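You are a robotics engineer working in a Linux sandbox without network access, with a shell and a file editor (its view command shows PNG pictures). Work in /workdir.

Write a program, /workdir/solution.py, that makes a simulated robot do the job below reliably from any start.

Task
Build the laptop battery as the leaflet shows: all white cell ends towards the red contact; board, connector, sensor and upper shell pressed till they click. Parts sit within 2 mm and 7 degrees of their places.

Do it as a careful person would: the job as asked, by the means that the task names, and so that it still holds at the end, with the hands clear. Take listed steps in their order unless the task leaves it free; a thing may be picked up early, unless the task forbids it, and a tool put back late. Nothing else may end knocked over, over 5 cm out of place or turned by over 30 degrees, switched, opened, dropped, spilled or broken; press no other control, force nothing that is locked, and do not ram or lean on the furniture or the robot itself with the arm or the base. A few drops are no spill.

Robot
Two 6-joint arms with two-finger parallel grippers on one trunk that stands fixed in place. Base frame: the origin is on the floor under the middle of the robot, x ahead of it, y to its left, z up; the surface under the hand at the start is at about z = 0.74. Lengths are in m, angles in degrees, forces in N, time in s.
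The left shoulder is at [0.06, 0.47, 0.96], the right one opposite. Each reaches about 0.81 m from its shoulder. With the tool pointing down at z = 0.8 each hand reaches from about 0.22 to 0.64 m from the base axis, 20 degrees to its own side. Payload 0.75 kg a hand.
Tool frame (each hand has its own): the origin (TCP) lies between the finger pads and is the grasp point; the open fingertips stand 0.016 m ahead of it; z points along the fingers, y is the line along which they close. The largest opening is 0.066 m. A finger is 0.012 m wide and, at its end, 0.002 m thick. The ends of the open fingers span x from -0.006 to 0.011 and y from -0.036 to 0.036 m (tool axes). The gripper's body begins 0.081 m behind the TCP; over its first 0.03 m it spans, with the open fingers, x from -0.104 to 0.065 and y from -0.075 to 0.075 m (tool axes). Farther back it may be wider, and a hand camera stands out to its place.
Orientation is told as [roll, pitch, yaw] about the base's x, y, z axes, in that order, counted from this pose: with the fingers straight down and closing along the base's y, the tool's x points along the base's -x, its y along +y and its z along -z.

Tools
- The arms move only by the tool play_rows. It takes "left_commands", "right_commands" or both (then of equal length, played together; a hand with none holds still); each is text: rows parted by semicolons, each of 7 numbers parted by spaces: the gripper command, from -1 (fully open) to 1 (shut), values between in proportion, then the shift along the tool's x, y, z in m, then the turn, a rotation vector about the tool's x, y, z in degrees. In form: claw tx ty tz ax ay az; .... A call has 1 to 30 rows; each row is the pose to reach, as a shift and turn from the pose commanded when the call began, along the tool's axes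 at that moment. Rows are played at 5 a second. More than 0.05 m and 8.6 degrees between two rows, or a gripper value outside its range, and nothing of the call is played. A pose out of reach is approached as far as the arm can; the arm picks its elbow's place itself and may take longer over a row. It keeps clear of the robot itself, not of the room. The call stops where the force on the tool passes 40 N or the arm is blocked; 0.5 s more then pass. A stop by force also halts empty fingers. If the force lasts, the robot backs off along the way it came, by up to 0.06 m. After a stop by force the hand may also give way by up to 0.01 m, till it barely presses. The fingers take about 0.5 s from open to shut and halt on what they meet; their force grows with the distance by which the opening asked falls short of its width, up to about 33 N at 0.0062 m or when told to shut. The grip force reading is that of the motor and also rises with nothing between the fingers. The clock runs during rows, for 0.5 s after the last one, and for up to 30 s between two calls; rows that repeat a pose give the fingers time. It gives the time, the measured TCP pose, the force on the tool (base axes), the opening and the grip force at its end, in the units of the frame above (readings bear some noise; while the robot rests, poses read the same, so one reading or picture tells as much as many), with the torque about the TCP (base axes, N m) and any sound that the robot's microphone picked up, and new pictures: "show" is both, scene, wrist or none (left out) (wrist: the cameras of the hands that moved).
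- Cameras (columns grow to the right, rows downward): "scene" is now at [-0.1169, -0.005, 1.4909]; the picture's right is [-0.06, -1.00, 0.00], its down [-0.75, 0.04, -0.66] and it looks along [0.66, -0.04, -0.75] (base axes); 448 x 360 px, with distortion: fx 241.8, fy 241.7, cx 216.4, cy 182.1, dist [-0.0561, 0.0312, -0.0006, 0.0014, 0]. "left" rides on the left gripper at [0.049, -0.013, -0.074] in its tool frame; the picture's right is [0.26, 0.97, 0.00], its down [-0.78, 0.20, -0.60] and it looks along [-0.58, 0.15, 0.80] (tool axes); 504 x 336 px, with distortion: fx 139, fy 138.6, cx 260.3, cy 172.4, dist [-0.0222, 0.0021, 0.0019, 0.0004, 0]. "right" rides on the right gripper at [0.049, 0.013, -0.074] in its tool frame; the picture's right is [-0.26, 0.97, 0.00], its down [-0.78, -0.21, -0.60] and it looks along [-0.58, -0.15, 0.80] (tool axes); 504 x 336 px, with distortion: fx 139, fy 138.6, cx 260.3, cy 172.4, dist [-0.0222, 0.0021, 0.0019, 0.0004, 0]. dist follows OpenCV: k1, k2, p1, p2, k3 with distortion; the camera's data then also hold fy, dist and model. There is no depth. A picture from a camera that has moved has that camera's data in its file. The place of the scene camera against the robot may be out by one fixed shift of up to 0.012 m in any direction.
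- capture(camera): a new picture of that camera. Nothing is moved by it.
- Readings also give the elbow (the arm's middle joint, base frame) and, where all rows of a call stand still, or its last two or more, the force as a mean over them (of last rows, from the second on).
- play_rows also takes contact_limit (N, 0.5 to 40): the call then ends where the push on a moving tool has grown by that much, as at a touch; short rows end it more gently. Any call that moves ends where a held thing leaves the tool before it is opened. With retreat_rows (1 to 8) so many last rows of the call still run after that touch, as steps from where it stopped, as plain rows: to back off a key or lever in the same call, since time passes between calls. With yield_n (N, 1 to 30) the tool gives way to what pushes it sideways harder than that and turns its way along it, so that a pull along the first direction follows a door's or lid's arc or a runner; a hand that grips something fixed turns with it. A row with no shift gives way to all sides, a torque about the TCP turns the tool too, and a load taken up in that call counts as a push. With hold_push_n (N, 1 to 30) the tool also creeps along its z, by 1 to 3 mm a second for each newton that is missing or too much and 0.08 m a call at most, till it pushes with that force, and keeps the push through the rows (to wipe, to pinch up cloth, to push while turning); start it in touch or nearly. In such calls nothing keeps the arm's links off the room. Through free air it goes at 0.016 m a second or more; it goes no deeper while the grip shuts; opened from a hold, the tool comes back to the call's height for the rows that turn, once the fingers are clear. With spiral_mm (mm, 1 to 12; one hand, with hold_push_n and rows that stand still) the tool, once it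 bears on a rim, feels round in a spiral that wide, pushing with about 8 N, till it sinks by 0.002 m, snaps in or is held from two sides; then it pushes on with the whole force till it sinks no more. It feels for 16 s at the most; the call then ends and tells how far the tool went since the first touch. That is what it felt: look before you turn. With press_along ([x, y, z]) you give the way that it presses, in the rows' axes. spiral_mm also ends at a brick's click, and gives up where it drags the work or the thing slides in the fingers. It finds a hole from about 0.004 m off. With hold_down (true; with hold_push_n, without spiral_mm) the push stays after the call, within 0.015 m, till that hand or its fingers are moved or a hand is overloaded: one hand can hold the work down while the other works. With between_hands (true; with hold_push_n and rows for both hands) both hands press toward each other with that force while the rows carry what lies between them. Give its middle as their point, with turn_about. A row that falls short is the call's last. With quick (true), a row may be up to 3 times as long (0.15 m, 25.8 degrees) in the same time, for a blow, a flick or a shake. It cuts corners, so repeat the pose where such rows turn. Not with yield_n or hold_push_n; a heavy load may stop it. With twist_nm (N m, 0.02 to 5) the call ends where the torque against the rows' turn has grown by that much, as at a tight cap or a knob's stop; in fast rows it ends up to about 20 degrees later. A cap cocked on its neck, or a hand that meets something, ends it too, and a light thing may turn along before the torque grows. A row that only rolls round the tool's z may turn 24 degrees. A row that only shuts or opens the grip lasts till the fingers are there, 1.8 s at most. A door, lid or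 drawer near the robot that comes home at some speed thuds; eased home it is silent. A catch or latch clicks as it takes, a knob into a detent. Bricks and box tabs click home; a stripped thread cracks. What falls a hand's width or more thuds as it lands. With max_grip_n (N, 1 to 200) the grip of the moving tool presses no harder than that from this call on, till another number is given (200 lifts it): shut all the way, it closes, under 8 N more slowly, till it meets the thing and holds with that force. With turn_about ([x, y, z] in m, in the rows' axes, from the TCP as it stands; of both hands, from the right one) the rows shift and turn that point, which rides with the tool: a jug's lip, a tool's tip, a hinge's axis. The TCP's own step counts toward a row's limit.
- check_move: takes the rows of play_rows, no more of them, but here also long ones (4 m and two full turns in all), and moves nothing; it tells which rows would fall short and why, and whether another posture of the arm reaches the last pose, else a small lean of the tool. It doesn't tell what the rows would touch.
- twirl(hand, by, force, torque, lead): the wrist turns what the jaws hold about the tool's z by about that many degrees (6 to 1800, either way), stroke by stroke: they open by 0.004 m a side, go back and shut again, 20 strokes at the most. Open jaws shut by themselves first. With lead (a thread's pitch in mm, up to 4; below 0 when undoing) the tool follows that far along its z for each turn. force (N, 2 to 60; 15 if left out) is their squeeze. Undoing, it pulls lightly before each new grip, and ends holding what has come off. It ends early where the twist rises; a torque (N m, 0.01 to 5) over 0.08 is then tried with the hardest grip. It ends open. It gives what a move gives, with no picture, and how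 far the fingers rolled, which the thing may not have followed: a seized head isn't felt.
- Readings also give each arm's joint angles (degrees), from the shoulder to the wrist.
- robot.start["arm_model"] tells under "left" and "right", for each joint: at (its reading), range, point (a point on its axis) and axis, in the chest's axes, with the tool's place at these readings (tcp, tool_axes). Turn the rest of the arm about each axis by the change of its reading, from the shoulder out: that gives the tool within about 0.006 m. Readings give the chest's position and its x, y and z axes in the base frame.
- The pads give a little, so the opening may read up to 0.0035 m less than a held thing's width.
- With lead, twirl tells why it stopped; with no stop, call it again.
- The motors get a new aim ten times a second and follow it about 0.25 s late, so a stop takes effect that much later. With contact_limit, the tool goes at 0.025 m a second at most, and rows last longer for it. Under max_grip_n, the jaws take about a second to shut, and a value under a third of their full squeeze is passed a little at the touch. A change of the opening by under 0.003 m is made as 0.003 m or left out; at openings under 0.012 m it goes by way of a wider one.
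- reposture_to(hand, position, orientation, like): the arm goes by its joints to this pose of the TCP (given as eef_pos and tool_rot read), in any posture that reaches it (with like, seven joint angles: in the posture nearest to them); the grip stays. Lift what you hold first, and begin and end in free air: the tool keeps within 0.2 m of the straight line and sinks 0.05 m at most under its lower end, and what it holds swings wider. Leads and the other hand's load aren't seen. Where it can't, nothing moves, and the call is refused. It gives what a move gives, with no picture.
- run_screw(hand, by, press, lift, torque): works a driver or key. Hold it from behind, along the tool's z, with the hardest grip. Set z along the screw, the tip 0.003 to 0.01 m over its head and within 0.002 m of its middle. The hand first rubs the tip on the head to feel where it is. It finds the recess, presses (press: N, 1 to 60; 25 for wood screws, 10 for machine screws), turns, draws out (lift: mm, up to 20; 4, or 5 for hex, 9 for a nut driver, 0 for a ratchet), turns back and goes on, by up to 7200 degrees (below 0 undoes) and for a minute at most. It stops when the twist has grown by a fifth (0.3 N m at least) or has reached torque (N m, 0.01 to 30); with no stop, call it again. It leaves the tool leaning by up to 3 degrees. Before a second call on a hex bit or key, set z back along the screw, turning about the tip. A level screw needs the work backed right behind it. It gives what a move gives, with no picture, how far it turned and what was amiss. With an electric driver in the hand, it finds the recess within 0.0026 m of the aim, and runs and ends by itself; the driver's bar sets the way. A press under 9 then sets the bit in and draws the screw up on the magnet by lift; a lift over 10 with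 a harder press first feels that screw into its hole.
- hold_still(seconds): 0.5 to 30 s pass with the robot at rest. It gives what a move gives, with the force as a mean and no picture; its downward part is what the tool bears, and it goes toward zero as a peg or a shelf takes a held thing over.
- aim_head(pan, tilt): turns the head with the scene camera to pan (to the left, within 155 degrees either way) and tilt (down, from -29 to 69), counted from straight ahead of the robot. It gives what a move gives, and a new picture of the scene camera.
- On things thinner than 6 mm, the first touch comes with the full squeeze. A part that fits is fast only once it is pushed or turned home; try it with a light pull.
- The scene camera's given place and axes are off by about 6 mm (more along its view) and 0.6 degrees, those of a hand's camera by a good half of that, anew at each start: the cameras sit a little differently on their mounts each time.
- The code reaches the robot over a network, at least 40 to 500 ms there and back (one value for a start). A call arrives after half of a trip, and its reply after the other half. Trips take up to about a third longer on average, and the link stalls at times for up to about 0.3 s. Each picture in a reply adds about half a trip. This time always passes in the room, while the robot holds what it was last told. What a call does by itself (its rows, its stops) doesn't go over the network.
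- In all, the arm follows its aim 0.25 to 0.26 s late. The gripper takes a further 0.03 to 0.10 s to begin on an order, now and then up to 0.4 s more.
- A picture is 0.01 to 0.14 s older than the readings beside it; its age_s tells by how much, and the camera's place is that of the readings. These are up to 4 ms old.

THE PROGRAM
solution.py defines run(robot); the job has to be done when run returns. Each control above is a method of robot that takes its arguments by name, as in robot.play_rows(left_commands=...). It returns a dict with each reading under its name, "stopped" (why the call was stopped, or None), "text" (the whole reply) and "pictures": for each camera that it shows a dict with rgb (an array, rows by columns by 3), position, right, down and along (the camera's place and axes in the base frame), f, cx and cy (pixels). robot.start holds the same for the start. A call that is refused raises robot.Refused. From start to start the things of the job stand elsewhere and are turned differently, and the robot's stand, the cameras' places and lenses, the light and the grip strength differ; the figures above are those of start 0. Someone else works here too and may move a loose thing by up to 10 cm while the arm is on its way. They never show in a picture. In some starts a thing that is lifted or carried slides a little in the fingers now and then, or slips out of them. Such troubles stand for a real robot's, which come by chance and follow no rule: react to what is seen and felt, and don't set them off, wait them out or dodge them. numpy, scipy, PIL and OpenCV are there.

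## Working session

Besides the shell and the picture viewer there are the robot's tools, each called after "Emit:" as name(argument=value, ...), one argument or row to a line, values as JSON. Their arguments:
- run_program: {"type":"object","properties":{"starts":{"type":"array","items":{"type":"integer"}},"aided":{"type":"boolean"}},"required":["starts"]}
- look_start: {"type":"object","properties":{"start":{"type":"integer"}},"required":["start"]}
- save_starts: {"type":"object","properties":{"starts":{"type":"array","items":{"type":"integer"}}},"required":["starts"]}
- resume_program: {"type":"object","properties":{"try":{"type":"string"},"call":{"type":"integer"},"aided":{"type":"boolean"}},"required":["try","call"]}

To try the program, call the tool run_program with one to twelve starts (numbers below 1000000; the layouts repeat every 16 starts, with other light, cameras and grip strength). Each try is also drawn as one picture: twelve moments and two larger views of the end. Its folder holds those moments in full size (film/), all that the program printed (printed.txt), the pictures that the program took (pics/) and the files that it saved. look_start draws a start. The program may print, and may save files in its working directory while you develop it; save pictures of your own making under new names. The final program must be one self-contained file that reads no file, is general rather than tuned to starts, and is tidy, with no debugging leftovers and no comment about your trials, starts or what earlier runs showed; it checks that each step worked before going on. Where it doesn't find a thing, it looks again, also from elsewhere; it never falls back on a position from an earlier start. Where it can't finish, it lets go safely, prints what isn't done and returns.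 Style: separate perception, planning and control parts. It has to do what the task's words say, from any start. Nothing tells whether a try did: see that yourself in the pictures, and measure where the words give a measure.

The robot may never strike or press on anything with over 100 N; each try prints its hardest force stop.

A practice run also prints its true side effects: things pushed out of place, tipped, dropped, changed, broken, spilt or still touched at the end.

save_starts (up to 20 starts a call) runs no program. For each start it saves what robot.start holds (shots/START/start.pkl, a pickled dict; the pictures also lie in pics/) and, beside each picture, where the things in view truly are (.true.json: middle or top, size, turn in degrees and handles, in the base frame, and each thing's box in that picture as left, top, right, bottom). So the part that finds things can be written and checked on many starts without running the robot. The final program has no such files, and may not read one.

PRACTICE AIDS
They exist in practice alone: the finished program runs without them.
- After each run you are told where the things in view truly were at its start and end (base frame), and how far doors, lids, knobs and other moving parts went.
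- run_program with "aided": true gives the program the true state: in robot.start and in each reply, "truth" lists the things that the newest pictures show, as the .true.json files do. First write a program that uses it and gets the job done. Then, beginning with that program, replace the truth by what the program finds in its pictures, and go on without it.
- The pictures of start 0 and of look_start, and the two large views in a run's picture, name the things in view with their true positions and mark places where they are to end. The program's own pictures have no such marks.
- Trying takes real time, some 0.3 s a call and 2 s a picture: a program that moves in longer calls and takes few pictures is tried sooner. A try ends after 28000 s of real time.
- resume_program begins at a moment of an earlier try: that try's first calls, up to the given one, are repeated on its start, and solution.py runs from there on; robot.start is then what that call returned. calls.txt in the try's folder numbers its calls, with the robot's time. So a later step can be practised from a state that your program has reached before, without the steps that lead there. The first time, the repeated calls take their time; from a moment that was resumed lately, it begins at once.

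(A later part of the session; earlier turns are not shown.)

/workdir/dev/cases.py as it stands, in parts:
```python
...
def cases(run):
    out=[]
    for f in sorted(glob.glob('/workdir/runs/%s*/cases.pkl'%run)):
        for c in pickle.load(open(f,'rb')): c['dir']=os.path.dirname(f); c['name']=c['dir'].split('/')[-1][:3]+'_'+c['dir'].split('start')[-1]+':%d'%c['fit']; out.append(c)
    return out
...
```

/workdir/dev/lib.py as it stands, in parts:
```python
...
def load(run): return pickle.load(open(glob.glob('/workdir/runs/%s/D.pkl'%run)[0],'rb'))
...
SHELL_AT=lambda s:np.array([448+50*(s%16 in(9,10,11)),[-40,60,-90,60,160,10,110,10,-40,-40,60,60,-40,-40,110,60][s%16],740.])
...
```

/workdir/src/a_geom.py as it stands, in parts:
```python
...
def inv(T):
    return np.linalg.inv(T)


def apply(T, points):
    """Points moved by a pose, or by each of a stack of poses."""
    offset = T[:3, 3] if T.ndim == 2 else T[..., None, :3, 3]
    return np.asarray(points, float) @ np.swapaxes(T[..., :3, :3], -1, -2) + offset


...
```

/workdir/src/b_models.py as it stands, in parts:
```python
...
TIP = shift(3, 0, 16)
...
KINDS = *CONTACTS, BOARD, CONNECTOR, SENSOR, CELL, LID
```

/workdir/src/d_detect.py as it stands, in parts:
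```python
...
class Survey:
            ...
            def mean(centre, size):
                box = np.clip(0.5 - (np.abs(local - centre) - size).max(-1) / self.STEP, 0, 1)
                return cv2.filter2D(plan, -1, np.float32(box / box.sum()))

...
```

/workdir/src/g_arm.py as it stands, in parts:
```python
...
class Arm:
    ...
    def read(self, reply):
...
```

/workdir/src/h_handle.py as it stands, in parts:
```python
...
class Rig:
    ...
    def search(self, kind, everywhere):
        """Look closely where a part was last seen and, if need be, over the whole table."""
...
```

```bash
cd /workdir && cat > dev/t.py <<'E'
from cases import *
import re
for d in sorted(glob.glob('/workdir/runs/01[4-9]*')+glob.glob('/workdir/runs/020*')):
    if not os.path.exists(d+'/cases.pkl'): continue
    cs=cases(os.path.basename(d)); L=open(d+'/log.txt').read().split('\n'); s=int(d.split('start')[-1]); out=[]
    cs=[c for c in cs if c['dir']==d]
    k=-1; last=None
    for l in L:
        m=re.search(r'=== STEP (\d+)',l)
        if m: k=int(m.group(1))
        if k not in (6,): continue
        m=re.match(r'\[(\d+) \d+\] (.*)',l)
        if not m: continue
        n,t=int(m.group(1)),m.group(2)
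        if t.startswith('press'):
            f=int(t.split()[1])
            if f==6:
                c=[c for c in cs if c['kind']==5 and c['views'][-1]['n']<=n and c['true']][-1]
                o=np.array(c['true']['centre'])*1000-SHELL_AT(s)-[21.5,-91.1,11]
                dep=(inv(c['in_hand'])@TIP)[:3,3] if c['tag']=='held' else np.zeros(3)
                out.append('\n    %s off %s y%d t%d tip %s lean %.0f:'%(c['tag'],o.round(1),c['true']['yaw'],c['true']['tilt'],dep.round(1),np.degrees(np.arccos(-c['views'][-1]['tool'][2,2]))))
            out.append('%d/%s'%(f,t.split()[3]))
        elif 'SOUND' in t: out.append('*'+t[-7:-2]+'*')
        elif 'STOPPED' in t: out.append('STOP')
    print(os.path.basename(d),' '.join(out)[4:] if out else '')
E
dev/py dev/t.py | cut -c1-200
```

```text
014_start34 
014_start35 
014_start36 
014_start37 
014_start38 
014_start39 
014_start40 
014_start41 
014_start42 
014_start43 
014_start44 
014_start45 
016_start48 
016_start50  held off [0.5 0.1 1. ] y90 t2 tip [-0.  -0.1  1.4] lean 1: 6/12 8/18 * snap* 10/16
016_start54  
    held off [-0.5  0.1  1. ] y-90 t2 tip [-0.1 -0.2  1.6] lean 11: 6/13 8/23 10/12 12/17 14/26 * snap* 16/19 *: pop*
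016_start57  held off [0.5 0.1 1. ] y90 t1 tip [0.1 1.  2.6] lean 0: 6/17 8/14 10/18 * snap* 12/21
017_start64  held off [-1.5 -0.9  2. ] y90 t1 tip [-0.  -1.8  1.5] lean 1: 6/9 8/10 10/15 12/17 14/17 16/24 18/21 20/23 22/29 24/24 26/25 
    lying off [-0.5  0.1  2. ] y90 t0 tip [0. 0. 0.] lean 0: 6/12 8/13 10/15 * snap* 12/18
017_start65  held off [ 5.5 -2.9  5. ] y89 t2 tip [-0.4 -0.5  1.9] lean 11: 6/19 8/14 10/15 12/20 14/21 16/21 18/23 20/26 22/28 24/35
017_start67 
017_start68  held off [-0.5  1.1  1. ] y90 t1 tip [-0.3  0.8  2.3] lean 2: 6/17 8/17 * snap* 10/22
017_start69  held off [-0.5 -0.9  1. ] y90 t3 tip [-0.3 -1.1  1.3] lean 2: 6/17 8/15 10/18 12/18 14/22 16/23 18/23 20/26 22/33 24/31 26/32 
    lying off [0.5 0.1 2. ] y91 t0 tip [0. 0. 0.] lean 8: 6/15 8/15 10/15 12/19 14/19 16/23 18/26 20/27 22/26 24/28 26/28 
    lying off [-0.5  0.1  0. ] y90 t0 tip [0. 0. 0.] lean 8: 6/16 8/14 10/17 12/20 14/18 16/21 18/21 20/22 22/29 24/28 26/32 * snap* 
    lying off [-0.5  1.1  0. ] y90 t0 tip [0. 0. 0.] lean 8: 6/13
017_start71  held off [-0.5  1.1  1. ] y91 t2 tip [-0.4  1.4  2.5] lean 12: 6/13 * snap* 8/12
017_start72  held off [-0.5  0.1  1. ] y91 t1 tip [0.1 2.5 2.9] lean 12: 6/13 8/15 10/16 12/17 14/18 * snap* 16/20
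017_start74  held off [0.5 0.1 1. ] y90 t1 tip [-0.   2.7  2.3] lean 21: 6/15 8/23 * snap* 10/16 *: pop*
017_start75  held off [0.5 0.1 1. ] y91 t0 tip [ 0.3 -0.9  1.4] lean 18: 6/16 8/16 10/22 * snap* 12/23
017_start76  held off [-0.5  0.1  1. ] y90 t2 tip [-0.1  1.   4.4] lean 3: 6/11 8/15 10/18 12/16 14/22 * snap* 16/21
017_start78  held off [-0.5  1.1  1. ] y91 t2 tip [-0.2  0.6  1.5] lean 11: 6/18 8/22 10/15 12/18 14/29 * snap* 16/21 *: pop*
017_start79  held off [-1.5 -0.9  4. ] y90 t2 tip [-0.5 -1.5  1. ] lean 11: 6/13 8/11 10/22 12/15 14/13 16/19 18/31 20/18 22/21 24/40 
    lying off [0.5 0.1 2. ] y90 t0 tip [0. 0. 0.] lean 8: 6/19 8/12 10/14 12/19 14/20 16/21 18/23 20/24 22/24 24/26 26/34 
    lying off [-0.5  0.1  0. ] y90 t0 tip [0. 0. 0.] lean 8: 6/12 8/16 10/15 12/17 14/17 16/19 18/20 20/30 22/25 24/30 26/34 
    lying off [-0.5  0.1  0. ] y90 t0 tip [0. 0. 0.] lean 8: 6/13 8/20 * snap* 10/18
019_start80  held off [-0.5  0.1  1. ] y91 t1 tip [ 0.  -2.9  3.2] lean 1: 6/8 8/12 10/20 * snap* 12/21
019_start81  held off [ 0.5 -0.9  1. ] y90 t1 tip [-0.1 -1.1  3. ] lean 11: 6/13 8/14 10/15 * snap* 12/24
019_start82  held off [0.5 0.1 1. ] y90 t2 tip [0.1 0.5 2. ] lean 3: 6/11 8/16 * snap* 10/17
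019_start83  held off [-0.5  0.1  2. ] y91 t3 tip [ 0.1 -0.3  2.7] lean 21: 6/24 8/12 10/18 12/16 14/17 16/17 18/38 
    lying off [-0.5  0.1  2. ] y91 t0 tip [0. 0. 0.] lean 8: 6/14 8/14 10/19 12/15 14/19 16/19 18/23 20/30 22/35 
    lying off [-0.5  0.1  2. ] y90 t0 tip [0. 0. 0.] lean 8: 6/16 8/17 10/17 12/22 14/17 16/20 18/24 20/27 22/28 24/26 26/27 
    lying off [-0.5  0.1  2. ] y90 t0 tip [0. 0. 0.] lean 8: 6/11 8/14 10/16 12/17 14/17 16/25 18/18 * snap* 20/21
019_start85  held off [-0.5 -0.9  1. ] y90 t0 tip [0.  0.1 2.4] lean 1: 6/18 8/12 10/15 * snap* 12/17
019_start86 ap* 
    held off [0.5 1.1 2. ] y90 t2 tip [-0.   1.1  1.8] lean 11: 6/11
019_start87  held off [-0.5 -0.9  1. ] y89 t2 tip [-0.4 -1.3  2.1] lean 2: 6/13 8/15 10/16 12/18 14/19 16/25 18/21 20/30 22/34 * snap*
019_start89  
    held off [-0.5 -0.9  1. ] y89 t2 tip [-0.4 -1.   2.5] lean 0: 6/22 8/14 10/18 12/25 * snap* 14/19
019_start90  held off [ 0.5 -0.9  1. ] y90 t2 tip [-0.1 -0.4  3.2] lean 23: 6/17 * snap* 8/14
019_start91  STOP STOP 
    held off [0.5 1.1 1. ] y90 t1 tip [0.1 5.7 3.9] lean 20: 6/22 8/16 10/16 * snap* 12/24
019_start93  held off [ 0.5 -0.9  1. ] y90 t2 tip [-0.2 -0.8  0.7] lean 1: 6/12 8/12 10/21 12/17 14/18 16/18 18/19 20/23 22/29 24/25 26/37 
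    lying off [-0.5  0.1  2. ] y88 t0 tip [0. 0. 0.] lean 1: 6/19 8/11 10/17 * snap* 12/16
019_start95  held off [ 0.5 -0.9  1. ] y89 t2 tip [ 0.3 -1.   3.1] lean 21: 6/13 8/16 10/22 * snap* 12/17
020_start102  held off [-0.5  1.1  1. ] y90 t2 tip [-0.3  3.   2.1] lean 10: 6/14 8/12 10/22 * snap* 12/15
020_start105 
020_start106  held off [ 0.5 -0.9  2. ] y90 t2 tip [-0.2  2.1  1.8] lean 21: 6/22 8/21 10/15 12/15 14/17 16/23 18/38 
    lying off [-0.5  0.1  2. ] y90 t0 tip [0. 0. 0.] lean 16: 6/10 8/22 10/14 12/17 14/17 16/18 18/30 20/22 22/24 24/29 26/28 
    lying off [-0.5  0.1  2. ] y91 t0 tip [0. 0. 0.] lean 16: 6/13 8/13 10/24 12/16 14/23 16/21 18/29 20/24 22/28 24/34 
    lying off [-0.5  0.1  2. ] y90 t0 tip [0. 0. 0.] lean 16: 6/12 8/20 10/16 12/18 14/29 16/21 18/23 20/30 22/26 STOP 
    held off [0.5 0.1 1. ] y90 t0 tip [0.1 1.8 2.5] lean 19: 6/18 8/14 10/17 12/17 * snap* 14/27
020_start107  held off [0.5 0.1 2. ] y90 t1 tip [-0.   2.7  2.3] lean 19: 6/19 8/15 10/22 12/19 14/22 16/22 18/22 20/30 22/27 STOP 
    held off [-0.5 -0.9  2. ] y90 t2 tip [-0.2 -0.6  2.1] lean 23: 6/11 8/20 10/24 12/22 14/17 16/25 18/24 20/19 STOP 
    held off [-0.5 -0.9  2. ] y90 t2 tip [-0.1 -0.8  2.3] lean 22: 6/12 8/18 10/15 12/13 14/19 16/17 18/29 20/40 
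    lying off [-0.5 -0.9  2. ] y90 t0 tip [0. 0. 0.] lean 31: 6/13 8/13 10/21 12/17 14/19 16/20 18/25 
    lying off [-0.5  1.1  0. ] y89 t0 tip [0. 0. 0.] lean 32: 6/12 8/12 10/15 12/24 14/19 16/22 18/22 
    lying off [-0.5  0.1  0. ] y90 t0 tip [0. 0. 0.] lean 32: 6/16 8/20 10/19 12/18 14/20 16/24 18/23 
    held off [0.5 0.1 3. ] y90 t1 tip [0.  3.4 1.4] lean 18: 6/21 8/14 10/16 12/23 14/18 16/25 18/21 20/21 22/30 24/29 26/34 
    lying off [-0.5 -0.9  2. ] y91 t0 tip [0. 0. 0.] lean 32: 6/11 8/13 10/16 12/16 14/20 16/23 18/22 20/31 22/34
020_start109  held off [-0.5 -0.9  1. ] y89 t1 tip [-0.2 -1.4  3. ] lean 2: 6/11 8/14 10/17 12/21 * snap* 14/22
020_start96  held off [0.5 0.1 1. ] y90 t2 tip [-0.1 -1.5  2.3] lean 1: 6/13 8/15 * snap* 10/18
020_start98 ap* 
    held off [-0.5  0.1  2. ] y90 t4 tip [-0.1  3.5  4.5] lean 14: 6/14
020_start99 
```

```bash
cd /workdir && cat > dev/t.py <<'E'
from cases import *
import re
K=int(sys.argv[1]); rows=[]
for d in sorted(glob.glob('/workdir/runs/01[4-9]*')+glob.glob('/workdir/runs/02*')):
    if not os.path.exists(d+'/cases.pkl'): continue
    cs=cases(os.path.basename(d)); L=open(d+'/log.txt').read().split('\n'); s=int(d.split('start')[-1]); out=[]
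    cs=[c for c in cs if c['dir']==d]
    k=-1; felt=0; cur=None
    for l in L:
        m=re.search(r'=== STEP (\d+)',l)
        if m: k=int(m.group(1))
        if k!=K: continue
        m=re.match(r'\[(\d+) \d+\] (.*)',l)
        if not m: continue
        n,t=int(m.group(1)),m.group(2)
        if t.startswith('felt'): felt=float(t.split()[-1])
        if t.startswith('down'): down=t
        if t.startswith('press'):
            f=int(t.split()[1])
            if f==6:
                c=[c for c in cs if c['kind']==K-1 and c['views'][-1]['n']<=n and c['true']][-1]; cur=None
                if c['tag']=='held':
                    H=inv(c['views'][-1]['tool'])@c['T']; tips=apply(inv(H),[(-2.1,0,16),(7.8,0,16)]); v=c['views'][-1]
                    cur=dict(run=os.path.basename(d),low=tips[:,2].min(),felt=felt,lean=np.degrees(np.arccos(-v['tool'][2,2])),side=v['side'],res='FAIL',gap=v['gap'],q=v['q'],down=down,y=tips[:,1].mean(),err=c['T'][2,3]-c['true']['at'][2]); rows.append(cur)
            if cur: cur['f']=f; cur['mv']=t[t.index('['):]
        elif 'snap' in t and cur: cur['res']='ok'
        elif t.startswith(('review','plan')): cur=None
for r in sorted(rows,key=lambda r:r['low']): print('%-13s %-5s low %4.1f y %4.1f felt %4.1f err %4.1f lean %2.0f gap %.1f %s %2d %-18s q %s %s'%(r['run'],r['side'],r['low'],r['y'],r['felt'],r['err'],r['lean'],r['gap'],r['res'],r['f'],r['mv'],r['q'].round(),r['down'][5:]))
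E
dev/py dev/t.py 6 | cut -c1-200
```

```text
020_start107  right low -0.4 y  3.2 felt -1.4 err -1.9 lean 18 gap 5.1 FAIL 26 [-1.5 -1.3 -0.9]   q [ 39.  68.  35.  14.  67. 121.] toe 2.5 heel 2.3 back -0.1 across 0.2
017_start75   right low -0.0 y -0.6 felt  0.0 err  0.2 lean 18 gap 5.4 ok 12 [-0.9 -0.0 -1.1]   q [ 40.  68.  33.  12.  69. -57.] toe 1.2 heel 1.0 back -0.1 across 0.1
017_start79   right low  0.1 y -1.5 felt  0.0 err -2.9 lean 11 gap 5.3 FAIL 24 [0.5 -0.3 -2.1]    q [ 45.  59.  50.   7.  63. -46.] toe 1.0 heel 1.1 back 2.1 across -0.1
020_start106  right low  0.1 y  2.2 felt -1.6 err -1.9 lean 21 gap 5.3 FAIL 18 [-1.2 -0.0 -0.6]   q [ 39.  64.  43.  18.  60. -57.] toe 1.7 heel 1.7 back 1.3 across 0.5
020_start107  right low  0.3 y -0.5 felt -2.5 err -2.6 lean 23 gap 5.1 FAIL 20 [-0.7 -0.3 -0.3]   q [ 39.  63.  44.  18.  60. -62.] toe 1.8 heel 2.0 back 2.4 across -0.3
020_start107  right low  0.5 y -0.7 felt -2.2 err -2.4 lean 22 gap 5.1 FAIL 20 [-0.5 -0.4 -0.7]   q [ 39.  63.  44.  17.  59. -62.] toe 1.8 heel 1.9 back 2.2 across -0.3
020_start107  right low  0.5 y  2.5 felt -2.1 err -1.7 lean 19 gap 5.4 FAIL 22 [-1.5 -1.2 -0.8]   q [ 39.  66.  38.  15.  65. 121.] toe 2.3 heel 2.2 back 0.2 across 0.2
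017_start74   right low  0.6 y  2.8 felt  0.0 err -0.8 lean 21 gap 5.1 ok 10 [-1.2 -0.5 -1.1]   q [ 39.  64.  41.  18.  61. -56.] toe 0.2 heel 0.1 back -0.8 across 0.8
016_start54   left  low  0.7 y -0.3 felt  0.0 err -2.0 lean 11 gap 5.2 ok 16 [-0.6 0.5 -0.9]    q [-46.  63.  41.  -7.  69.  48.] toe -1.1 heel -1.0 back 0.8 across -0.3
019_start83   left  low  0.9 y -0.2 felt -4.9 err -2.6 lean 21 gap 5.0 FAIL 18 [-0.4 0.1 -0.6]    q [ -46.   64.   42.  -15.   59. -128.] toe -0.6 heel -0.7 back 0.1 across -0.2
017_start78   left  low  0.9 y -0.2 felt  0.0 err -2.6 lean 11 gap 5.3 ok 16 [-0.2 0.1 -0.8]    q [-46.  62.  44.  -6.  66.  47.] toe -1.7 heel -1.5 back 0.7 across -0.2
019_start93   right low  0.9 y -0.3 felt -2.7 err -2.2 lean  1 gap 5.2 FAIL 26 [-1.1 0.6 -0.3]    q [ 42.  49.  69.  -4.  59. -47.] toe 1.4 heel 1.5 back 0.3 across 0.7
017_start65   right low  1.0 y -0.3 felt  0.0 err -2.0 lean 11 gap 5.1 FAIL 24 [-1.3 -0.9 -0.2]   q [ 44.  60.  47.   6.  66. -48.] toe 2.9 heel 3.1 back -1.9 across 4.9
020_start106  right low  1.0 y  2.0 felt -0.6 err -0.6 lean 19 gap 5.3 ok 14 [-1.5 0.1 -1.1]    q [ 38.  64.  42.  18.  62. 122.] toe 1.0 heel 1.0 back -0.2 across 0.6
017_start64   right low  1.3 y -1.7 felt  0.0 err -3.1 lean  1 gap 5.2 FAIL 26 [0.2 -0.1 -0.8]    q [ 39.  49.  70.   2.  61. -48.] toe -1.2 heel -1.1 back -0.4 across -0.5
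019_start90   right low  1.3 y -0.3 felt -0.8 err -1.1 lean 23 gap 5.1 ok  8 [-0.8 -0.0 -1.1]   q [ 38.  62.  46.  20.  57. -60.] toe 0.6 heel 0.7 back 1.3 across 0.7
017_start69   right low  1.3 y -0.7 felt  0.0 err -3.2 lean  2 gap 5.2 FAIL 26 [0.0 -0.3 -0.2]    q [ 45.  57.  54.  -3.  68. -43.] toe -2.3 heel -2.2 back 0.9 across 0.3
019_start95   left  low  1.3 y -1.0 felt -1.5 err  0.1 lean 21 gap 5.3 ok 12 [-1.3 0.9 -1.6]    q [-45.  68.  32. -17.  67.  49.] toe 2.7 heel 2.4 back -0.3 across 0.1
019_start86   left  low  1.3 y  0.4 felt -3.2 err -3.5 lean 11 gap 5.3 FAIL  6 [-0.8 0.5 -0.8]    q [-46.  64.  39.  -7.  71.  48.] toe 1.5 heel 1.9 back 0.4 across 0.4
016_start50   right low  1.5 y -0.0 felt  0.0 err  0.0 lean  1 gap 5.3 ok 10 [-1.0 -0.3 -1.0]   q [ 35.  44.  79.   1.  57. -54.] toe 0.9 heel 1.0 back 0.5 across 0.1
020_start102  left  low  1.6 y  2.6 felt -3.1 err -2.3 lean 10 gap 5.1 ok 12 [0.1 0.1 -0.6]     q [-46.  63.  41.  -7.  70.  48.] toe 1.6 heel 1.9 back 0.5 across 0.0
017_start71   right low  1.6 y  0.9 felt  0.0 err  0.5 lean 12 gap 5.3 ok  8 [-0.5 -1.0 -1.0]   q [ 39.  49.  69.  13.  54. 122.] toe 1.4 heel 1.5 back -0.3 across -0.1
019_start82   right low  1.6 y  0.3 felt -0.9 err -1.0 lean  3 gap 5.1 ok 10 [-0.7 -0.6 -1.0]   q [ 33.  42.  82.   5.  54. 121.] toe 0.8 heel 0.9 back 0.4 across 0.2
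017_start72   right low  1.8 y  2.3 felt  0.0 err -2.6 lean 12 gap 5.3 ok 16 [-0.0 -0.8 -0.5]   q [ 37.  47.  75.   8.  54. 117.] toe -1.8 heel -1.6 back 1.1 across -0.4
019_start87   right low  2.1 y -1.0 felt -5.0 err -2.1 lean  2 gap 5.1 ok 22 [-0.7 0.1 -1.0]    q [ 44.  58.  52.   0.  71. -45.] toe -1.2 heel -1.1 back 0.3 across 0.3
019_start91   right low  2.1 y  5.6 felt -1.5 err -0.3 lean 20 gap 5.2 ok 12 [-1.8 -1.0 -1.2]   q [ 39.  67.  35.  15.  67. 121.] toe 2.2 heel 2.1 back 0.7 across 0.6
017_start68   left  low  2.1 y  0.5 felt  0.0 err -2.8 lean  2 gap 5.6 ok 10 [-0.1 -0.5 -1.6]   q [-46.  61.  45.   5.  75.  39.] toe -2.0 heel -1.7 back 0.8 across -0.3
019_start81   right low  2.1 y -0.9 felt -1.5 err -2.0 lean 11 gap 5.3 ok 12 [-1.2 -0.6 -0.7]   q [ 44.  61.  46.   8.  68. -51.] toe 0.6 heel 0.4 back 0.1 across 0.6
019_start85   right low  2.3 y  0.6 felt -1.0 err -1.0 lean  1 gap 5.3 ok 12 [-0.0 0.1 -1.1]    q [ 45.  60.  48.  -3.  74. -43.] toe 0.8 heel 1.0 back 0.3 across 0.1
020_start96   right low  2.3 y -1.5 felt -2.8 err -2.6 lean  1 gap 5.3 ok 10 [-1.1 -0.2 -1.2]   q [ 39.  49.  69.   2.  61. -48.] toe 1.1 heel 1.0 back -1.3 across 0.5
016_start57   right low  2.5 y  1.0 felt  0.0 err -0.1 lean  0 gap 5.2 ok 12 [-0.8 0.1 -1.0]    q [ 39.  59.  50.  -4.  70. -50.] toe 0.9 heel 0.9 back 0.6 across 0.2
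019_start89   right low  2.6 y -0.7 felt -3.3 err -3.1 lean  0 gap 5.4 ok 14 [0.0 -0.1 -1.1]    q [ 38.  58.  51.  -4.  69. -50.] toe 1.1 heel 1.1 back 1.2 across 0.3
020_start109  right low  3.0 y -1.2 felt -1.8 err -2.3 lean  2 gap 5.5 ok 14 [0.3 0.3 -1.2]     q [ 42.  50.  67.  -5.  63. -46.] toe 0.5 heel 0.6 back 0.6 across -0.1
020_start98   right low  3.1 y  3.6 felt -0.5 err -2.1 lean 14 gap 5.1 FAIL  6 [-0.6 -1.3 -1.2]   q [ 30.  39.  91.  18.  42. 109.] toe 0.3 heel 0.5 back 0.2 across -0.4
019_start80   right low  3.3 y -2.6 felt -2.7 err -1.8 lean  1 gap 5.3 ok 12 [0.1 -0.2 -1.2]    q [ 39.  50.  68.   1.  63. -49.] toe 1.7 heel 1.9 back -0.3 across -0.1
017_start76   right low  4.2 y  1.2 felt  0.0 err -1.6 lean  3 gap 5.6 ok 16 [-0.2 -0.1 -1.5]   q [ 42.  50.  67.  -5.  63. -45.] toe -0.8 heel -0.5 back 1.0 across -0.0
```

```bash
cd /workdir && dev/py dev/t.py 4 | cut -c1-170;  dev/py dev/t.py 5 | cut -c1-170 | grep FAIL
```

```text
017_start79   left  low -1.0 y  2.9 felt  0.0 err -2.0 lean  1 gap 4.2 FAIL 26 [-0.6 0.4 -0.4]    q [ -39.   52.   63.   -3.   67. -131.] toe 0.8 heel 1.0 back 0.4 across
019_start89   left  low -0.8 y 31.4 felt  0.0 err  1.0 lean 18 gap 4.2 FAIL 18 [-0.3 0.4 -1.2]    q [-40.  66.  37. -12.  67.  55.] toe 1.6 heel 4.2 back 0.9 across -0.1
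019_start82   right low -0.1 y -0.5 felt  0.0 err -5.0 lean  5 gap 4.1 FAIL 22 [-1.0 -0.7 -1.9]   q [ 44.  62.  44.   5.  72. 134.] toe 1.9 heel -0.1 back -0.5 across 0.1
019_start90   left  low  0.0 y  0.0 felt  0.0 err -1.9 lean  4 gap 4.1 ok 20 [-0.4 1.0 -1.2]    q [ -36.   57.   53.   -7.   66. -126.] toe 0.4 heel -0.3 back 0.5 across 
020_start102  left  low  0.1 y -1.5 felt  0.0 err -1.8 lean  3 gap 4.1 FAIL 26 [0.1 0.1 -1.1]     q [-36.  46.  75.  -3.  59.  56.] toe 1.2 heel -1.0 back -0.7 across -0.
014_start44   left  low  0.3 y 12.4 felt  0.0 err -1.9 lean 11 gap 4.0 ok 14 [-1.3 0.7 -1.0]    q [ -45.   62.   44.   -5.   69. -128.] toe -0.3 heel 0.4 back 0.1 across 
016_start54   left  low  0.4 y  0.7 felt  0.0 err -1.7 lean  2 gap 4.0 ok 10 [-0.7 0.2 -1.7]    q [-37.  46.  76.  -1.  57.  54.] toe 0.2 heel 0.3 back -0.2 across 0.3
016_start57   left  low  0.5 y 32.8 felt  0.0 err -1.0 lean 20 gap 4.1 FAIL 18 [-0.4 0.5 -1.0]    q [-39.  65.  40. -15.  65.  58.] toe -0.1 heel 0.1 back -0.2 across -0.
019_start85   left  low  0.6 y  1.0 felt  0.0 err -1.5 lean  2 gap 4.1 FAIL  6 [-0.6 0.2 -0.9]    q [ -42.   59.   50.   -5.   71. -135.] toe 1.5 heel -2.6 back -0.5 acro
020_start107  left  low  0.7 y -1.2 felt  0.0 err -0.4 lean  2 gap 4.2 ok 14 [-1.1 -0.1 -1.2]   q [ -36.   60.   48.   -4.   71. -126.] toe 1.7 heel -0.5 back -0.3 across
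014_start41   left  low  0.9 y 21.9 felt  0.0 err  0.0 lean 20 gap 4.2 ok 18 [-1.5 0.1 -0.8]    q [-40.  64.  42. -13.  61.  57.] toe 0.8 heel 1.1 back -0.2 across 1.3
014_start45   left  low  1.0 y 11.5 felt  0.0 err -1.6 lean 10 gap 4.0 ok 18 [-1.8 -0.1 -1.0]   q [ -45.   61.   46.   -6.   65. -131.] toe -0.9 heel -0.4 back 0.1 across
019_start91   left  low  1.1 y  0.8 felt  0.0 err -1.1 lean  1 gap 3.9 ok  8 [-0.1 -0.5 -1.3]   q [ -36.   60.   47.   -4.   72. -126.] toe 0.8 heel -1.2 back -0.2 across
019_start93   left  low  1.2 y -1.1 felt  0.0 err  0.8 lean 12 gap 4.0 ok 14 [-1.6 0.7 -0.9]    q [ -46.   62.   44.   -7.   64. -130.] toe 1.9 heel 1.6 back 0.4 across 0
017_start64   left  low  1.2 y  0.2 felt  0.0 err -1.3 lean 11 gap 4.1 ok  8 [-1.0 -0.3 -1.1]   q [ -46.   58.   51.   -9.   59. -130.] toe 0.5 heel -1.2 back 0.4 across 
020_start109  left  low  1.3 y -0.2 felt  0.0 err -0.3 lean 12 gap 4.3 ok 14 [-1.5 0.4 -1.5]    q [ -46.   61.   45.   -6.   64. -131.] toe 1.4 heel -0.1 back 0.3 across 
020_start96   left  low  1.3 y 33.5 felt  0.0 err -5.9 lean  8 gap 4.0 FAIL 26 [-0.2 -0.3 -2.8]   q [ -44.   56.   55.   -8.   62. -129.] toe 0.8 heel -2.8 back 0.6 acros
017_start67   left  low  1.3 y  1.4 felt  0.0 err -0.4 lean  1 gap 4.1 ok 12 [-0.7 -0.6 -1.5]   q [-42.  53.  61.   2.  66.  49.] toe -0.0 heel 1.1 back -0.2 across 0.4
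019_start86   left  low  1.5 y  0.1 felt  0.0 err -2.6 lean  1 gap 3.9 ok 14 [0.2 0.3 -1.4]     q [-38.  47.  73.   2.  61.  52.] toe 0.2 heel -1.4 back -0.4 across 0.0
017_start76   left  low  1.6 y  0.2 felt  0.0 err -0.4 lean 11 gap 4.1 ok 12 [-1.2 0.1 -1.0]    q [ -46.   64.   41.   -5.   69. -129.] toe 1.2 heel -0.0 back 0.3 across 
019_start95   left  low  1.6 y -0.8 felt  0.0 err -0.4 lean 11 gap 4.2 ok 18 [-0.2 1.6 -1.5]    q [-37.  48.  72. -13.  55.  57.] toe 1.1 heel 0.0 back -0.3 across -0.6
017_start75   left  low  1.6 y  0.6 felt  0.0 err -1.4 lean  4 gap 4.2 ok 14 [-1.0 0.3 -2.2]    q [ -36.   58.   51.   -5.   68. -124.] toe 0.7 heel 0.4 back 0.3 across 0
014_start40   left  low  1.7 y 11.6 felt  0.0 err -0.9 lean 10 gap 4.2 ok 14 [-1.1 -0.0 -1.3]   q [ -45.   60.   48.   -6.   64. -135.] toe -0.3 heel 0.4 back -0.0 across
017_start71   left  low  1.8 y  2.8 felt  0.0 err -1.0 lean  4 gap 4.3 ok 14 [-0.8 -0.5 -1.5]   q [ -43.   55.   57.   -5.   64. -131.] toe 1.6 heel -1.7 back -0.4 across
016_start50   right low  1.9 y -1.1 felt  0.0 err -0.5 lean  1 gap 3.9 ok 12 [-0.6 -0.2 -1.3]   q [ 45.  67.  33.   1.  81. 136.] toe 0.5 heel 0.5 back -0.5 across 0.2
019_start80   left  low  1.9 y -0.2 felt  0.0 err -0.1 lean  9 gap 4.1 FAIL 26 [-0.8 1.2 -2.6]    q [ -45.   62.   44.   -9.   66. -130.] toe 0.8 heel 0.9 back -0.4 acros
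017_start72   left  low  2.0 y 31.3 felt  0.0 err -0.9 lean 12 gap 4.2 FAIL 26 [-0.3 1.4 -2.1]    q [ -44.   55.   59.   -8.   58. -130.] toe -0.1 heel 0.1 back 0.3 acros
017_start68   left  low  2.0 y -0.3 felt  0.0 err -1.5 lean  3 gap 4.1 ok 18 [-0.5 0.2 -1.4]    q [ -32.   40.   88.   -1.   50. -124.] toe -1.9 heel 0.8 back -0.1 across
019_start83   left  low  2.0 y 32.6 felt  0.0 err -6.0 lean  8 gap 4.0 FAIL 26 [-0.3 0.5 -1.3]    q [ -36.   44.   79.   -7.   52. -121.] toe -2.1 heel 2.1 back -1.9 acro
019_start87   left  low  2.1 y -1.2 felt  0.0 err -2.4 lean  1 gap 3.8 FAIL 26 [-1.4 0.1 -0.7]    q [-45.  61.  44.  -1.  74.  45.] toe 2.1 heel 1.0 back -0.5 across 1.4
020_start106  left  low  2.2 y  1.0 felt  0.0 err -5.0 lean  4 gap 4.2 FAIL 26 [-0.6 0.1 -2.9]    q [ -36.   57.   54.   -7.   65. -127.] toe 0.3 heel -2.4 back 0.0 acros
017_start69   left  low  2.9 y -0.7 felt  0.0 err  0.4 lean  3 gap 4.1 ok 14 [-1.0 0.9 -1.3]    q [ -42.   56.   54.   -6.   67. -134.] toe 2.1 heel 0.6 back 0.5 across -
014_start34   right low  3.0 y  0.0 felt  0.0 err -2.5 lean  8 gap 4.1 FAIL 26 [-1.3 -1.4 -0.6]   q [ 44.  61.  45.   7.  70. -47.] toe 1.4 heel 1.6 back -2.5 across 1.0
014_start42   left  low  3.0 y -1.0 felt  0.0 err  0.9 lean  3 gap 4.2 ok 12 [-0.7 0.7 -1.2]    q [-37.  60.  46.  -6.  71.  51.] toe 1.5 heel 2.2 back 0.8 across 0.9
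017_start65   left  low  3.3 y -0.9 felt  0.0 err -0.0 lean  2 gap 3.9 ok 12 [-0.2 -0.2 -1.2]   q [ -42.   53.   61.    5.   69. -135.] toe 2.2 heel -0.4 back -0.9 across
017_start74   left  low  3.4 y  0.5 felt  0.0 err -0.3 lean  4 gap 3.8 ok 14 [-0.9 -0.0 -1.4]   q [-39.  59.  50.   1.  68.  47.] toe -0.6 heel 2.0 back 0.6 across 0.3
020_start98   right low  3.7 y -0.4 felt  0.0 err -0.2 lean  3 gap 4.1 ok 14 [-1.1 0.1 -1.2]    q [ 45.  62.  43.   3.  74. 136.] toe 1.6 heel -0.0 back -0.8 across -0.2
019_start81   left  low  3.7 y  2.6 felt  0.0 err -0.2 lean  5 gap 4.2 ok 16 [-0.6 0.2 -1.1]    q [ -40.   50.   66.   -3.   63. -129.] toe 1.2 heel 0.2 back 0.2 across -
017_start78   left  low  4.1 y  0.0 felt  0.0 err  0.5 lean  2 gap 4.0 ok 14 [-0.8 -0.1 -1.5]   q [-38.  46.  74.   3.  60.  50.] toe 1.0 heel 1.8 back 0.2 across 0.7
014_start37   left  low  4.4 y 12.6 felt  0.0 err -5.1 lean 13 gap 4.1 FAIL 26 [-0.9 0.5 -2.6]    q [ -40.   47.   73.  -11.   47. -129.] toe -2.0 heel -0.2 back -0.7 acr
014_start34   right low  4.9 y  0.1 felt  0.0 err -2.9 lean  6 gap 4.1 FAIL 26 [-0.8 -0.6 -1.7]   q [ 44.  62.  42.   6.  73. -46.] toe 0.6 heel 1.4 back -0.7 across 0.9
014_start34   right low  5.6 y  3.3 felt  0.0 err -2.9 lean  9 gap 4.1 FAIL 26 [-2.1 -2.1 -2.4]   q [ 44.  60.  46.   9.  68. -48.] toe 0.4 heel 1.6 back -1.1 across 1.1
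017_start75   right low  1.7 y -4.8 felt  0.0 err -0.6 lean 29 gap 5.4 FAIL 18 [-0.9 -0.8 -0.1]   q [ 40.  67.  37.  23.  60. -63.] toe -0.7 heel -0.7 back 0.4 across 0.0
020_start102  left  low  1.7 y -8.7 felt -1.9 err -0.4 lean  1 gap 5.1 FAIL  6 [-1.6 0.6 -3.2]    q [ -45.   65.   36.   -1.   80. -135.] toe 4.6 heel 4.3 back -1.0 acros
020_start107  right low  2.0 y -6.6 felt -1.8 err -1.3 lean 28 gap 5.4 FAIL  6 [-1.2 -0.9 -2.5]   q [ 39.  66.  38.  24.  60. 116.] toe 4.5 heel 4.6 back 0.9 across 0.2
019_start89   right low  2.2 y -2.2 felt -1.8 err -1.4 lean  2 gap 5.4 FAIL  6 [-1.5 -0.2 -3.1]   q [ 40.  61.  44.  -2.  71. 131.] toe 4.3 heel 4.3 back -0.2 across -0.2
019_start91   left  low  2.3 y -0.8 felt -0.2 err -0.4 lean 33 gap 5.2 FAIL 22 [-1.7 3.4 -4.5]    q [-37.  62.  47. -34.  54.  71.] toe 3.9 heel 3.8 back 0.0 across -0.2
014_start41   right low  3.1 y  0.3 felt  0.0 err -1.2 lean  4 gap 5.4 FAIL 26 [-1.6 0.0 -0.5]    q [ 39.  62.  44.  -0.  71. 130.] toe -1.3 heel -1.2 back 0.2 across -0.
014_start37   left  low  3.3 y  4.7 felt  0.0 err -1.4 lean 19 gap 5.2 FAIL  6 [-0.5 -0.2 -0.4]   q [ -44.   68.   32.  -21.   67. -131.] toe -0.2 heel -0.6 back -0.9 acr
017_start64   right low  3.9 y  5.9 felt  0.0 err -0.7 lean  3 gap 5.2 FAIL  6 [-0.4 -0.8 -1.3]   q [ 42.  53.  61.   4.  63. -45.] toe 1.2 heel 1.3 back 0.8 across 0.0
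017_start78   left  low  4.2 y  0.8 felt  0.0 err -1.1 lean  2 gap 5.3 FAIL  6 [-0.8 0.4 -0.7]    q [ -45.   60.   46.   -0.   72. -135.] toe -0.1 heel -0.1 back -0.5 acr
014_start41   right low  4.5 y -0.2 felt  0.0 err  1.8 lean  7 gap 5.4 FAIL 26 [-2.0 -0.6 -1.0]   q [ 39.  56.  53.   0.  62. 130.] toe 1.7 heel 1.8 back 1.6 across -0.3
019_start80   right low  4.6 y  8.5 felt -0.3 err -3.1 lean  2 gap 5.4 FAIL 26 [-2.2 -0.5 -0.7]   q [ 42.  53.  59.   3.  65. -46.] toe 1.4 heel 0.8 back -1.6 across 0.7
014_start41   right low  4.8 y  0.2 felt  0.0 err  0.9 lean  6 gap 5.4 FAIL 26 [-1.7 -0.4 -1.3]   q [ 39.  58.  50.   1.  66. 129.] toe 0.8 heel 0.8 back 0.9 across -0.2
```

```bash
cd /workdir && cat > dev/t2.py <<'E'
from lib import *
R=pickle.load(open('dev/sv0.pkl','rb'))+pickle.load(open('dev/sv1.pkl','rb'))
for k,kind in enumerate(KINDS):
    rs=[r for r in R if r['kind']==k]; runs=sorted({r['run'] for r in rs})
    tr=[r for r in rs if r['off']<14]; fa=[r for r in rs if r['off']>=14 and r['n']]
    pc=lambda v:np.nanpercentile(v,[0,2,10,50,90,98,100]).round(2)
    print(kind.name,'true',len(tr),'of',len(runs)*len(kind.places),'missing',[(u,) for u in runs if len({r['which'] for r in tr if r['run']==u})<len(kind.places)][:6])
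    print('   score true',pc([r['share']+r['like'] for r in tr]),'false',pc([r['share']+r['like'] for r in fa]))
    if rs[0]['ag']:
        f=lambda r:np.nanmedian(r['ag']); g=lambda r:np.nanmax(r['ag'])
        print('   agr   true',pc(list(map(f,tr))),'false',pc(list(map(f,fa))))
        for w in 0,1,2,4:
            bad=0; marg=[]
            for u in runs:
                sc=lambda r:r['share']+r['like']+w*np.nan_to_num(f(r))
                t=sorted([max([sc(r) for r in tr if r['run']==u and r['which']==j]+[-9]) for j in range(len(kind.places))]); x=max([sc(r) for r in fa if r['run']==u]+[-9]); marg.append(t[0]-x)
            print('      w',w,'wrong',sum(m<0 for m in marg),np.sort(marg)[:8].round(2))
E
dev/py dev/t2.py 2>/dev/null
```

```text
minus contact true 51 of 51 missing []
   score true [0.39 0.53 0.62 0.78 0.87 0.91 0.95] false [-1.   -1.   -0.6   0.13  0.33  0.41  0.72]
   agr   true [0.17 0.18 0.24 0.31 0.4  0.4  0.41] false [0.04 0.06 0.11 0.17 0.27 0.4  0.51]
      w 0 wrong 1 [-0.01  0.04  0.09  0.1   0.26  0.29  0.29  0.3 ]
      w 1 wrong 0 [0.12 0.2  0.23 0.25 0.33 0.34 0.36 0.37]
      w 2 wrong 0 [0.14 0.17 0.23 0.28 0.32 0.33 0.33 0.34]
      w 4 wrong 3 [-0.3  -0.25 -0.08  0.09  0.19  0.19  0.22  0.26]
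bridge contact true 102 of 102 missing []
   score true [-0.04  0.19  0.37  0.64  0.76  0.81  0.88] false [-0.76 -0.7  -0.28  0.11  0.29  0.33  0.43]
   agr   true [0.29 0.33 0.38 0.45 0.5  0.52 0.54] false [0.04 0.06 0.07 0.11 0.16 0.23 0.27]
      w 0 wrong 3 [-0.29 -0.06 -0.06  0.02  0.03  0.04  0.04  0.06]
      w 1 wrong 0 [0.01 0.23 0.26 0.28 0.29 0.29 0.31 0.32]
      w 2 wrong 0 [0.29 0.39 0.41 0.53 0.53 0.57 0.57 0.59]
      w 4 wrong 0 [0.56 0.62 0.85 0.93 0.96 1.05 1.05 1.06]
plus contact true 52 of 51 missing []
   score true [0.06 0.56 0.66 0.84 0.93 1.01 1.02] false [-0.65 -0.42 -0.18  0.12  0.44  0.56  0.6 ]
   agr   true [0.06 0.18 0.2  0.25 0.29 0.31 0.32] false [0.03 0.03 0.04 0.06 0.19 0.22 0.3 ]
      w 0 wrong 0 [0.12 0.17 0.17 0.18 0.21 0.22 0.25 0.25]
      w 1 wrong 0 [0.16 0.16 0.17 0.21 0.22 0.25 0.26 0.29]
      w 2 wrong 0 [0.13 0.14 0.17 0.19 0.2  0.29 0.3  0.31]
      w 4 wrong 1 [-0.04  0.11  0.12  0.18  0.28  0.29  0.29  0.3 ]
control board true 51 of 51 missing []
   score true [-1.   -0.25  0.4   0.67  0.8   0.82  0.83] false [-1.25 -1.17 -1.   -0.54 -0.19 -0.02  0.14]
connector true 51 of 51 missing []
   score true [0.57 0.6  0.72 0.85 0.92 0.93 0.94] false [-1.64 -1.   -1.   -1.   -0.29 -0.17 -0.08]
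heat sensor true 51 of 51 missing [('017_start78',)]
   score true [0.1  0.44 0.54 0.72 0.85 0.89 0.9 ] false [-1.34 -1.   -0.37  0.07  0.24  0.28  0.29]
   agr   true [0.29 0.3  0.31 0.43 0.51 0.53 0.55] false [0.01 0.03 0.07 0.11 0.2  0.23 0.37]
      w 0 wrong 0 [0.   0.16 0.23 0.28 0.28 0.32 0.33 0.33]
      w 1 wrong 0 [0.   0.3  0.38 0.41 0.44 0.47 0.5  0.51]
      w 2 wrong 0 [0.   0.37 0.47 0.51 0.57 0.6  0.62 0.63]
      w 4 wrong 0 [0.   0.51 0.63 0.65 0.7  0.76 0.82 0.84]
battery cell true 307 of 306 missing [('019_start91',)]
   score true [-1.    0.6   0.72  0.81  0.89  0.93  0.94] false [-1.   -1.   -0.98 -0.58 -0.14  0.02  0.78]
upper battery shell true 50 of 51 missing [('019_start93',)]
   score true [0.5  0.51 0.55 0.68 0.77 0.81 0.84] false [-0.98 -0.71 -0.54 -0.23  0.05  0.24  0.59]
```

```bash
cd /workdir && cat > dev/t2.py <<'E'
from lib import *
import re
T=collections.defaultdict(list)
for d in sorted(glob.glob('/workdir/runs/01[6-9]*')+glob.glob('/workdir/runs/02*')):
    L=open(d+'/log.txt').read().split('\n'); s=int(d.split('start')[-1]); best={}
    for a,b in zip(L,L[1:]):
        m=re.match(r'\[(\d+) \d+\]  fit (\d+) lying (.*) agr (\S+) len (\d+) .* share (\S+)',a); t=re.search(r'truth lying err \[(.*?)\]',b)
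        if m and t:
            e=np.linalg.norm(np.array(t.group(1).split(),float)); sc=float(m.group(6))+2*float(m.group(4)); key=(m.group(1),m.group(3))
            if key not in best or sc>best[key][0]: best[key]=(sc,float(m.group(4)),float(m.group(6)),e,os.path.basename(d)+':'+m.group(2))
    for (n,k),v in best.items(): T[k].append(v)
for k,v in T.items():
    ok=np.array([x[:3] for x in v if x[3]<7]); bad=[x for x in v if x[3]>=12]
    print(k,len(ok),'score',np.percentile(ok[:,0],[0,2,5,20,50]).round(2),'agr',np.percentile(ok[:,1],[0,2,5,20,50]).round(2))
    print('    wrong',len(bad),[(round(x[0],2),x[1],round(x[3]),x[4][4:]) for x in sorted(bad,reverse=True)[:9]])
E
dev/py dev/t2.py; python3 dev/sl.py 020_start102 0,1,2 1500;  python3 dev/sl.py 020_start96 1,2,9,10,13 2500; python3 dev/sl.py 020_start99 0 1000; grep -h "found.*contact" runs/020_start{96,99,102}/log.txt | cut -c1-170
```

```text
##### 020_start102 
 STEP0@101 
  [33] plan 2.3 L T:the minus c.. it was seen found(0.45,345,-68,755) (0.23,405,18,74 
  [49] plan 3.2 L @0.1 g2.7/4.0 
  [58] plan 2.4 L | d(3.2 b1.9 a-0.3) s(1.7 b-0.8) h(5.5) LV(0.5 0.5) DN(-0.9 -1.2) REV(0.2 0.1 0.8 0.2 0.1 0.8) True 
 STEP1@220 
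  [73] plan 4.0 RL @-2.5 T:the fingers..idge contact 
  [84] plan 4.1 RL @-0.9 g2.7/4.0 
  [96] plan 3.7 RL 
  [103] plan 0.9 L @1.1 g2.7/4.0 
  [115] plan 1.2 L | d(2.8 b3.8 a-0.6) s(1.4 b1.1) h(4.6) LV(-0.3 -0.4) DN(-0.7 -0.6) REV(0.1 0.1 0.5 0.2 0.1 0.5) True 
 STEP2@326 
  [130] plan 4.1 RL @0.3 g2.7/4.0 
  [138] plan 3.7 RL 
  [145] plan 1.0 L @0.4 g2.7/4.0 
  [154] plan 0.7 L | d(2.2 b1.8 a-0.6) s(3.1 b-0.3) h(5.8) LV(1.4 1.4) DN(-0.2 -0.2) REV(0.1 -0.1 0.9 0.2 -0.1 0.8) True
##### 020_start96 
 STEP1@210 
  [70] plan 1.5 R @-0.1 g2.8/4.0 
  [77] plan 1.2 R | d(2.2 b3.3 a0.4) s(2.0 b0.4) h(4.2) LV(0.4 0.4) DN(0.8 0.3) REV(0.2 0.0 0.6 -0.1 0.0 0.3) True 
 STEP2@256 
  [89] plan 1.0 R T:the bridge .. it was seen found(0.67,352,-275,755) (0.16,430,-152 
  [102] plan 1.0 R @0.9 g2.8/4.0 
  [111] plan 0.6 R | d(1.9 b2.7 a0.1) s(1.6 b0.4) h(5.6) LV(0.5 0.4) DN(-0.1 -0.2) REV(0.0 0.0 0.6 0.0 0.0 0.4) True 
 STEP9@974 
  [406] plan 4.1 LR~ @0.3 g16.7/18.0 
  [415] plan 3.6 LR~ @0.1 g16.7/18.0 
  [431] plan 1.5 R | d(10.0 b2.2 a1.3) s(9.4 b-1.7) h(13.6) LV(13.1 12.9) REV(-0.1 0.1 -1.3 -0.4 0.1 -2.4) True 
 STEP10@1060 
  [446] plan 1.9 L 
  [448] plan 2.8 L @0.2 g16.7/18.0 
  [457] plan 1.4 L | d(13.2 b-0.5 a3.3) s(7.9 b-1.1) h(13.2) LV(12.0 12.2) REV(0.9 0.2 -1.0 1.1 0.2 0.8) True 
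 STEP13@1328 
  [550] plan 6.7 R 
  [551] plan 5.9 L @3.9 T:the fingers..attery shell 
  [564] plan 6.2 L @0.1 g54.9/56.0 
  [572] plan 3.6 L lid hover [-1.1 0.4 3.9 -1.0 0.4 6.7 -1.3 0.5 8.1 -1.1 0.5 1 lid corner [-1.7 0.1 -0.1 -1.3 0.1 3.9 -1.8 0.3 3.7 -1.4 0.3 lid drawn [-0.5 -0.7 -0.4 -0.5 -0.6 3.2 -0.7 -0.6 3.5 -0.6 - lid edge [-0.3 -1.1 0.1 0.1 -1.1 1.9 -0.4 -1.0 4.0 -0.1 -1.0 lid folded [0.6 -0.8 0.1 0.6 -0.8 0.4 0.6 -0.8 0.6 0.6 -0.8  lid seen [0.3 -0.5 -1.2 -0.9 -0.4 4.3 0.3 -0.8 -0.7 -0.9 -0. lid pressed [0.3 -0.5 -1.2 -0.9 -0.4 4.3 0.3 -0.8 -0.7 -0.9  REV(-0.8 -0.4 3.8 -0.0 -0.5 0.3) True p6 p8 p10 p12 p14 p16 p18 p20 p22 p24 p26 REV(0.0 -0.9 4.3 0.7 -0.9 -0.2) True p6 p8 p10 p12 p14 p16 p18 p20 p22 REV(0.1 -0.2 4.1 0.3 -0.2 -0.1) True p6 p8 p10 p12 p14 p16 p18 p20 p22 p24 p26 REV(0.0 -0.1 3.9 0.3 -0.1 -0.0) True 
  [649] plan 1.0 R @0.1 g54.9/56.0 
  [656] plan 0.5 R lid hover [-0.2 -0.7 3.4 -1.4 -0.7 6.7 -0.3 -0.5 7.3 -1.5 -0 lid corner [-0.6 -0.5 0.1 -0.8 -0.6 4.6 -0.8 -0.6 4.2 -0.9 - lid drawn [1.9 1.6 -0.2 1.9 1.5 4.6 1.8 1.5 4.2 1.7 1.4 9.0] lid edge [2.4 1.4 0.6 2.1 1.4 3.4 2.2 1.4 4.8 1.9 1.4 7.7] lid folded [1.5 0.4 0.2 0.9 0.4 0.7 1.5 0.6 0.5 0.9 0.6 1.1] lid seen [1.5 0.1 0.3 1.4 0.1 0.7 1.5 0.2 0.2 1.4 0.2 0.5] p6 p8 p10 *snap* p12 lid pressed [1.3 -0.8 -0.6 0.8 -0.8 -1.0 1.3 -0.6 -0.5 0.8 - real 2041 cpu 153
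##### 020_start99 
 STEP0@102 
  [33] plan 4.1 RL T:the minus c.. it was seen found(0.61,365,-142,755) (0.43,548,-70, 
  [44] plan 4.1 RL @0.8 g2.9/4.0 
  [53] plan 3.7 RL 
  [60] plan 0.9 L @0.1 g2.9/4.0 
  [70] plan 0.6 L | d(2.5 b1.9 a-0.6) s(2.9 b-0.4) h(4.4) LV(1.3 1.3) DN(-0.4 -0.6) REV(0.1 0.0 1.2 0.1 0.0 1.1) True
[30 104] found minus contact (0.86,355,-222,754) (0.39,548,-132,749) (0.11,540,-90,749) (0.05,530,0,749) (0.03,528,22,749)
[30 104] found bridge contact (0.72,420,-225,755) (0.24,375,-262,755) (0.19,352,-272,751) (0.16,432,220,753) (0.13,560,25,749) (0.08,400,-215,755)
[30 104] found plus contact (0.72,422,-275,755) (0.51,438,-400,749) (0.34,438,-268,755) (0.12,400,-262,755) (0.07,445,-342,749)
[102 296] found bridge contact (0.67,352,-275,755) (0.16,430,-152,753) (0.15,428,-158,760) (0.04,468,-148,760) (-0.05,465,-152,744)
[33 102] found minus contact (0.67,498,-160,755) (0.6,362,-145,754) (0.58,428,-142,755) (0.41,530,370,749) (0.14,538,155,749)
[33 102] found bridge contact (0.54,430,-135,755) (0.45,368,-192,751) (0.18,452,-142,755) (0.05,448,-122,755) (-0.06,408,-148,755) (-0.1,740,260,749)
[33 102] found plus contact (0.8,432,-182,755) (0.23,435,-260,749) (0.21,415,-175,755) (0.16,455,-190,755) (0.09,450,-170,755)
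[44 159] found minus contact (0.61,365,-142,755) (0.43,548,-70,749) (0.31,525,-58,749) (0.06,445,-48,753) (0.01,530,-45,742)
[33 101] found minus contact (0.8,345,-68,755) (0.38,502,110,749) (0.3,505,20,749) (0.21,502,60,749) (-0.12,502,160,749)
[33 101] found bridge contact (0.68,342,-115,754) (0.49,412,-70,755) (0.24,432,365,755) (0.21,415,370,755) (0.1,388,-58,755) (0.08,432,-62,755)
[33 101] found plus contact (0.71,408,-118,754) (0.34,435,-202,749) (0.16,425,-108,755) (0.15,428,-128,755) (0.08,388,-108,755)
[49 170] found minus contact (0.45,345,-68,755) (0.23,405,18,749) (0.22,400,-75,755) (0.15,420,18,744) (0.08,402,58,749)Traceback (most recent call last):
  File "/workdir/dev/t2.py", line 5, in <module>
    L=open(d+'/log.txt').read().split('\n'); s=int(d.split('start')[-1]); best={}
      ~~~~^^^^^^^^^^^^^^
FileNotFoundError: [Errno 2] No such file or directory: '/workdir/runs/018_start65/log.txt'
```

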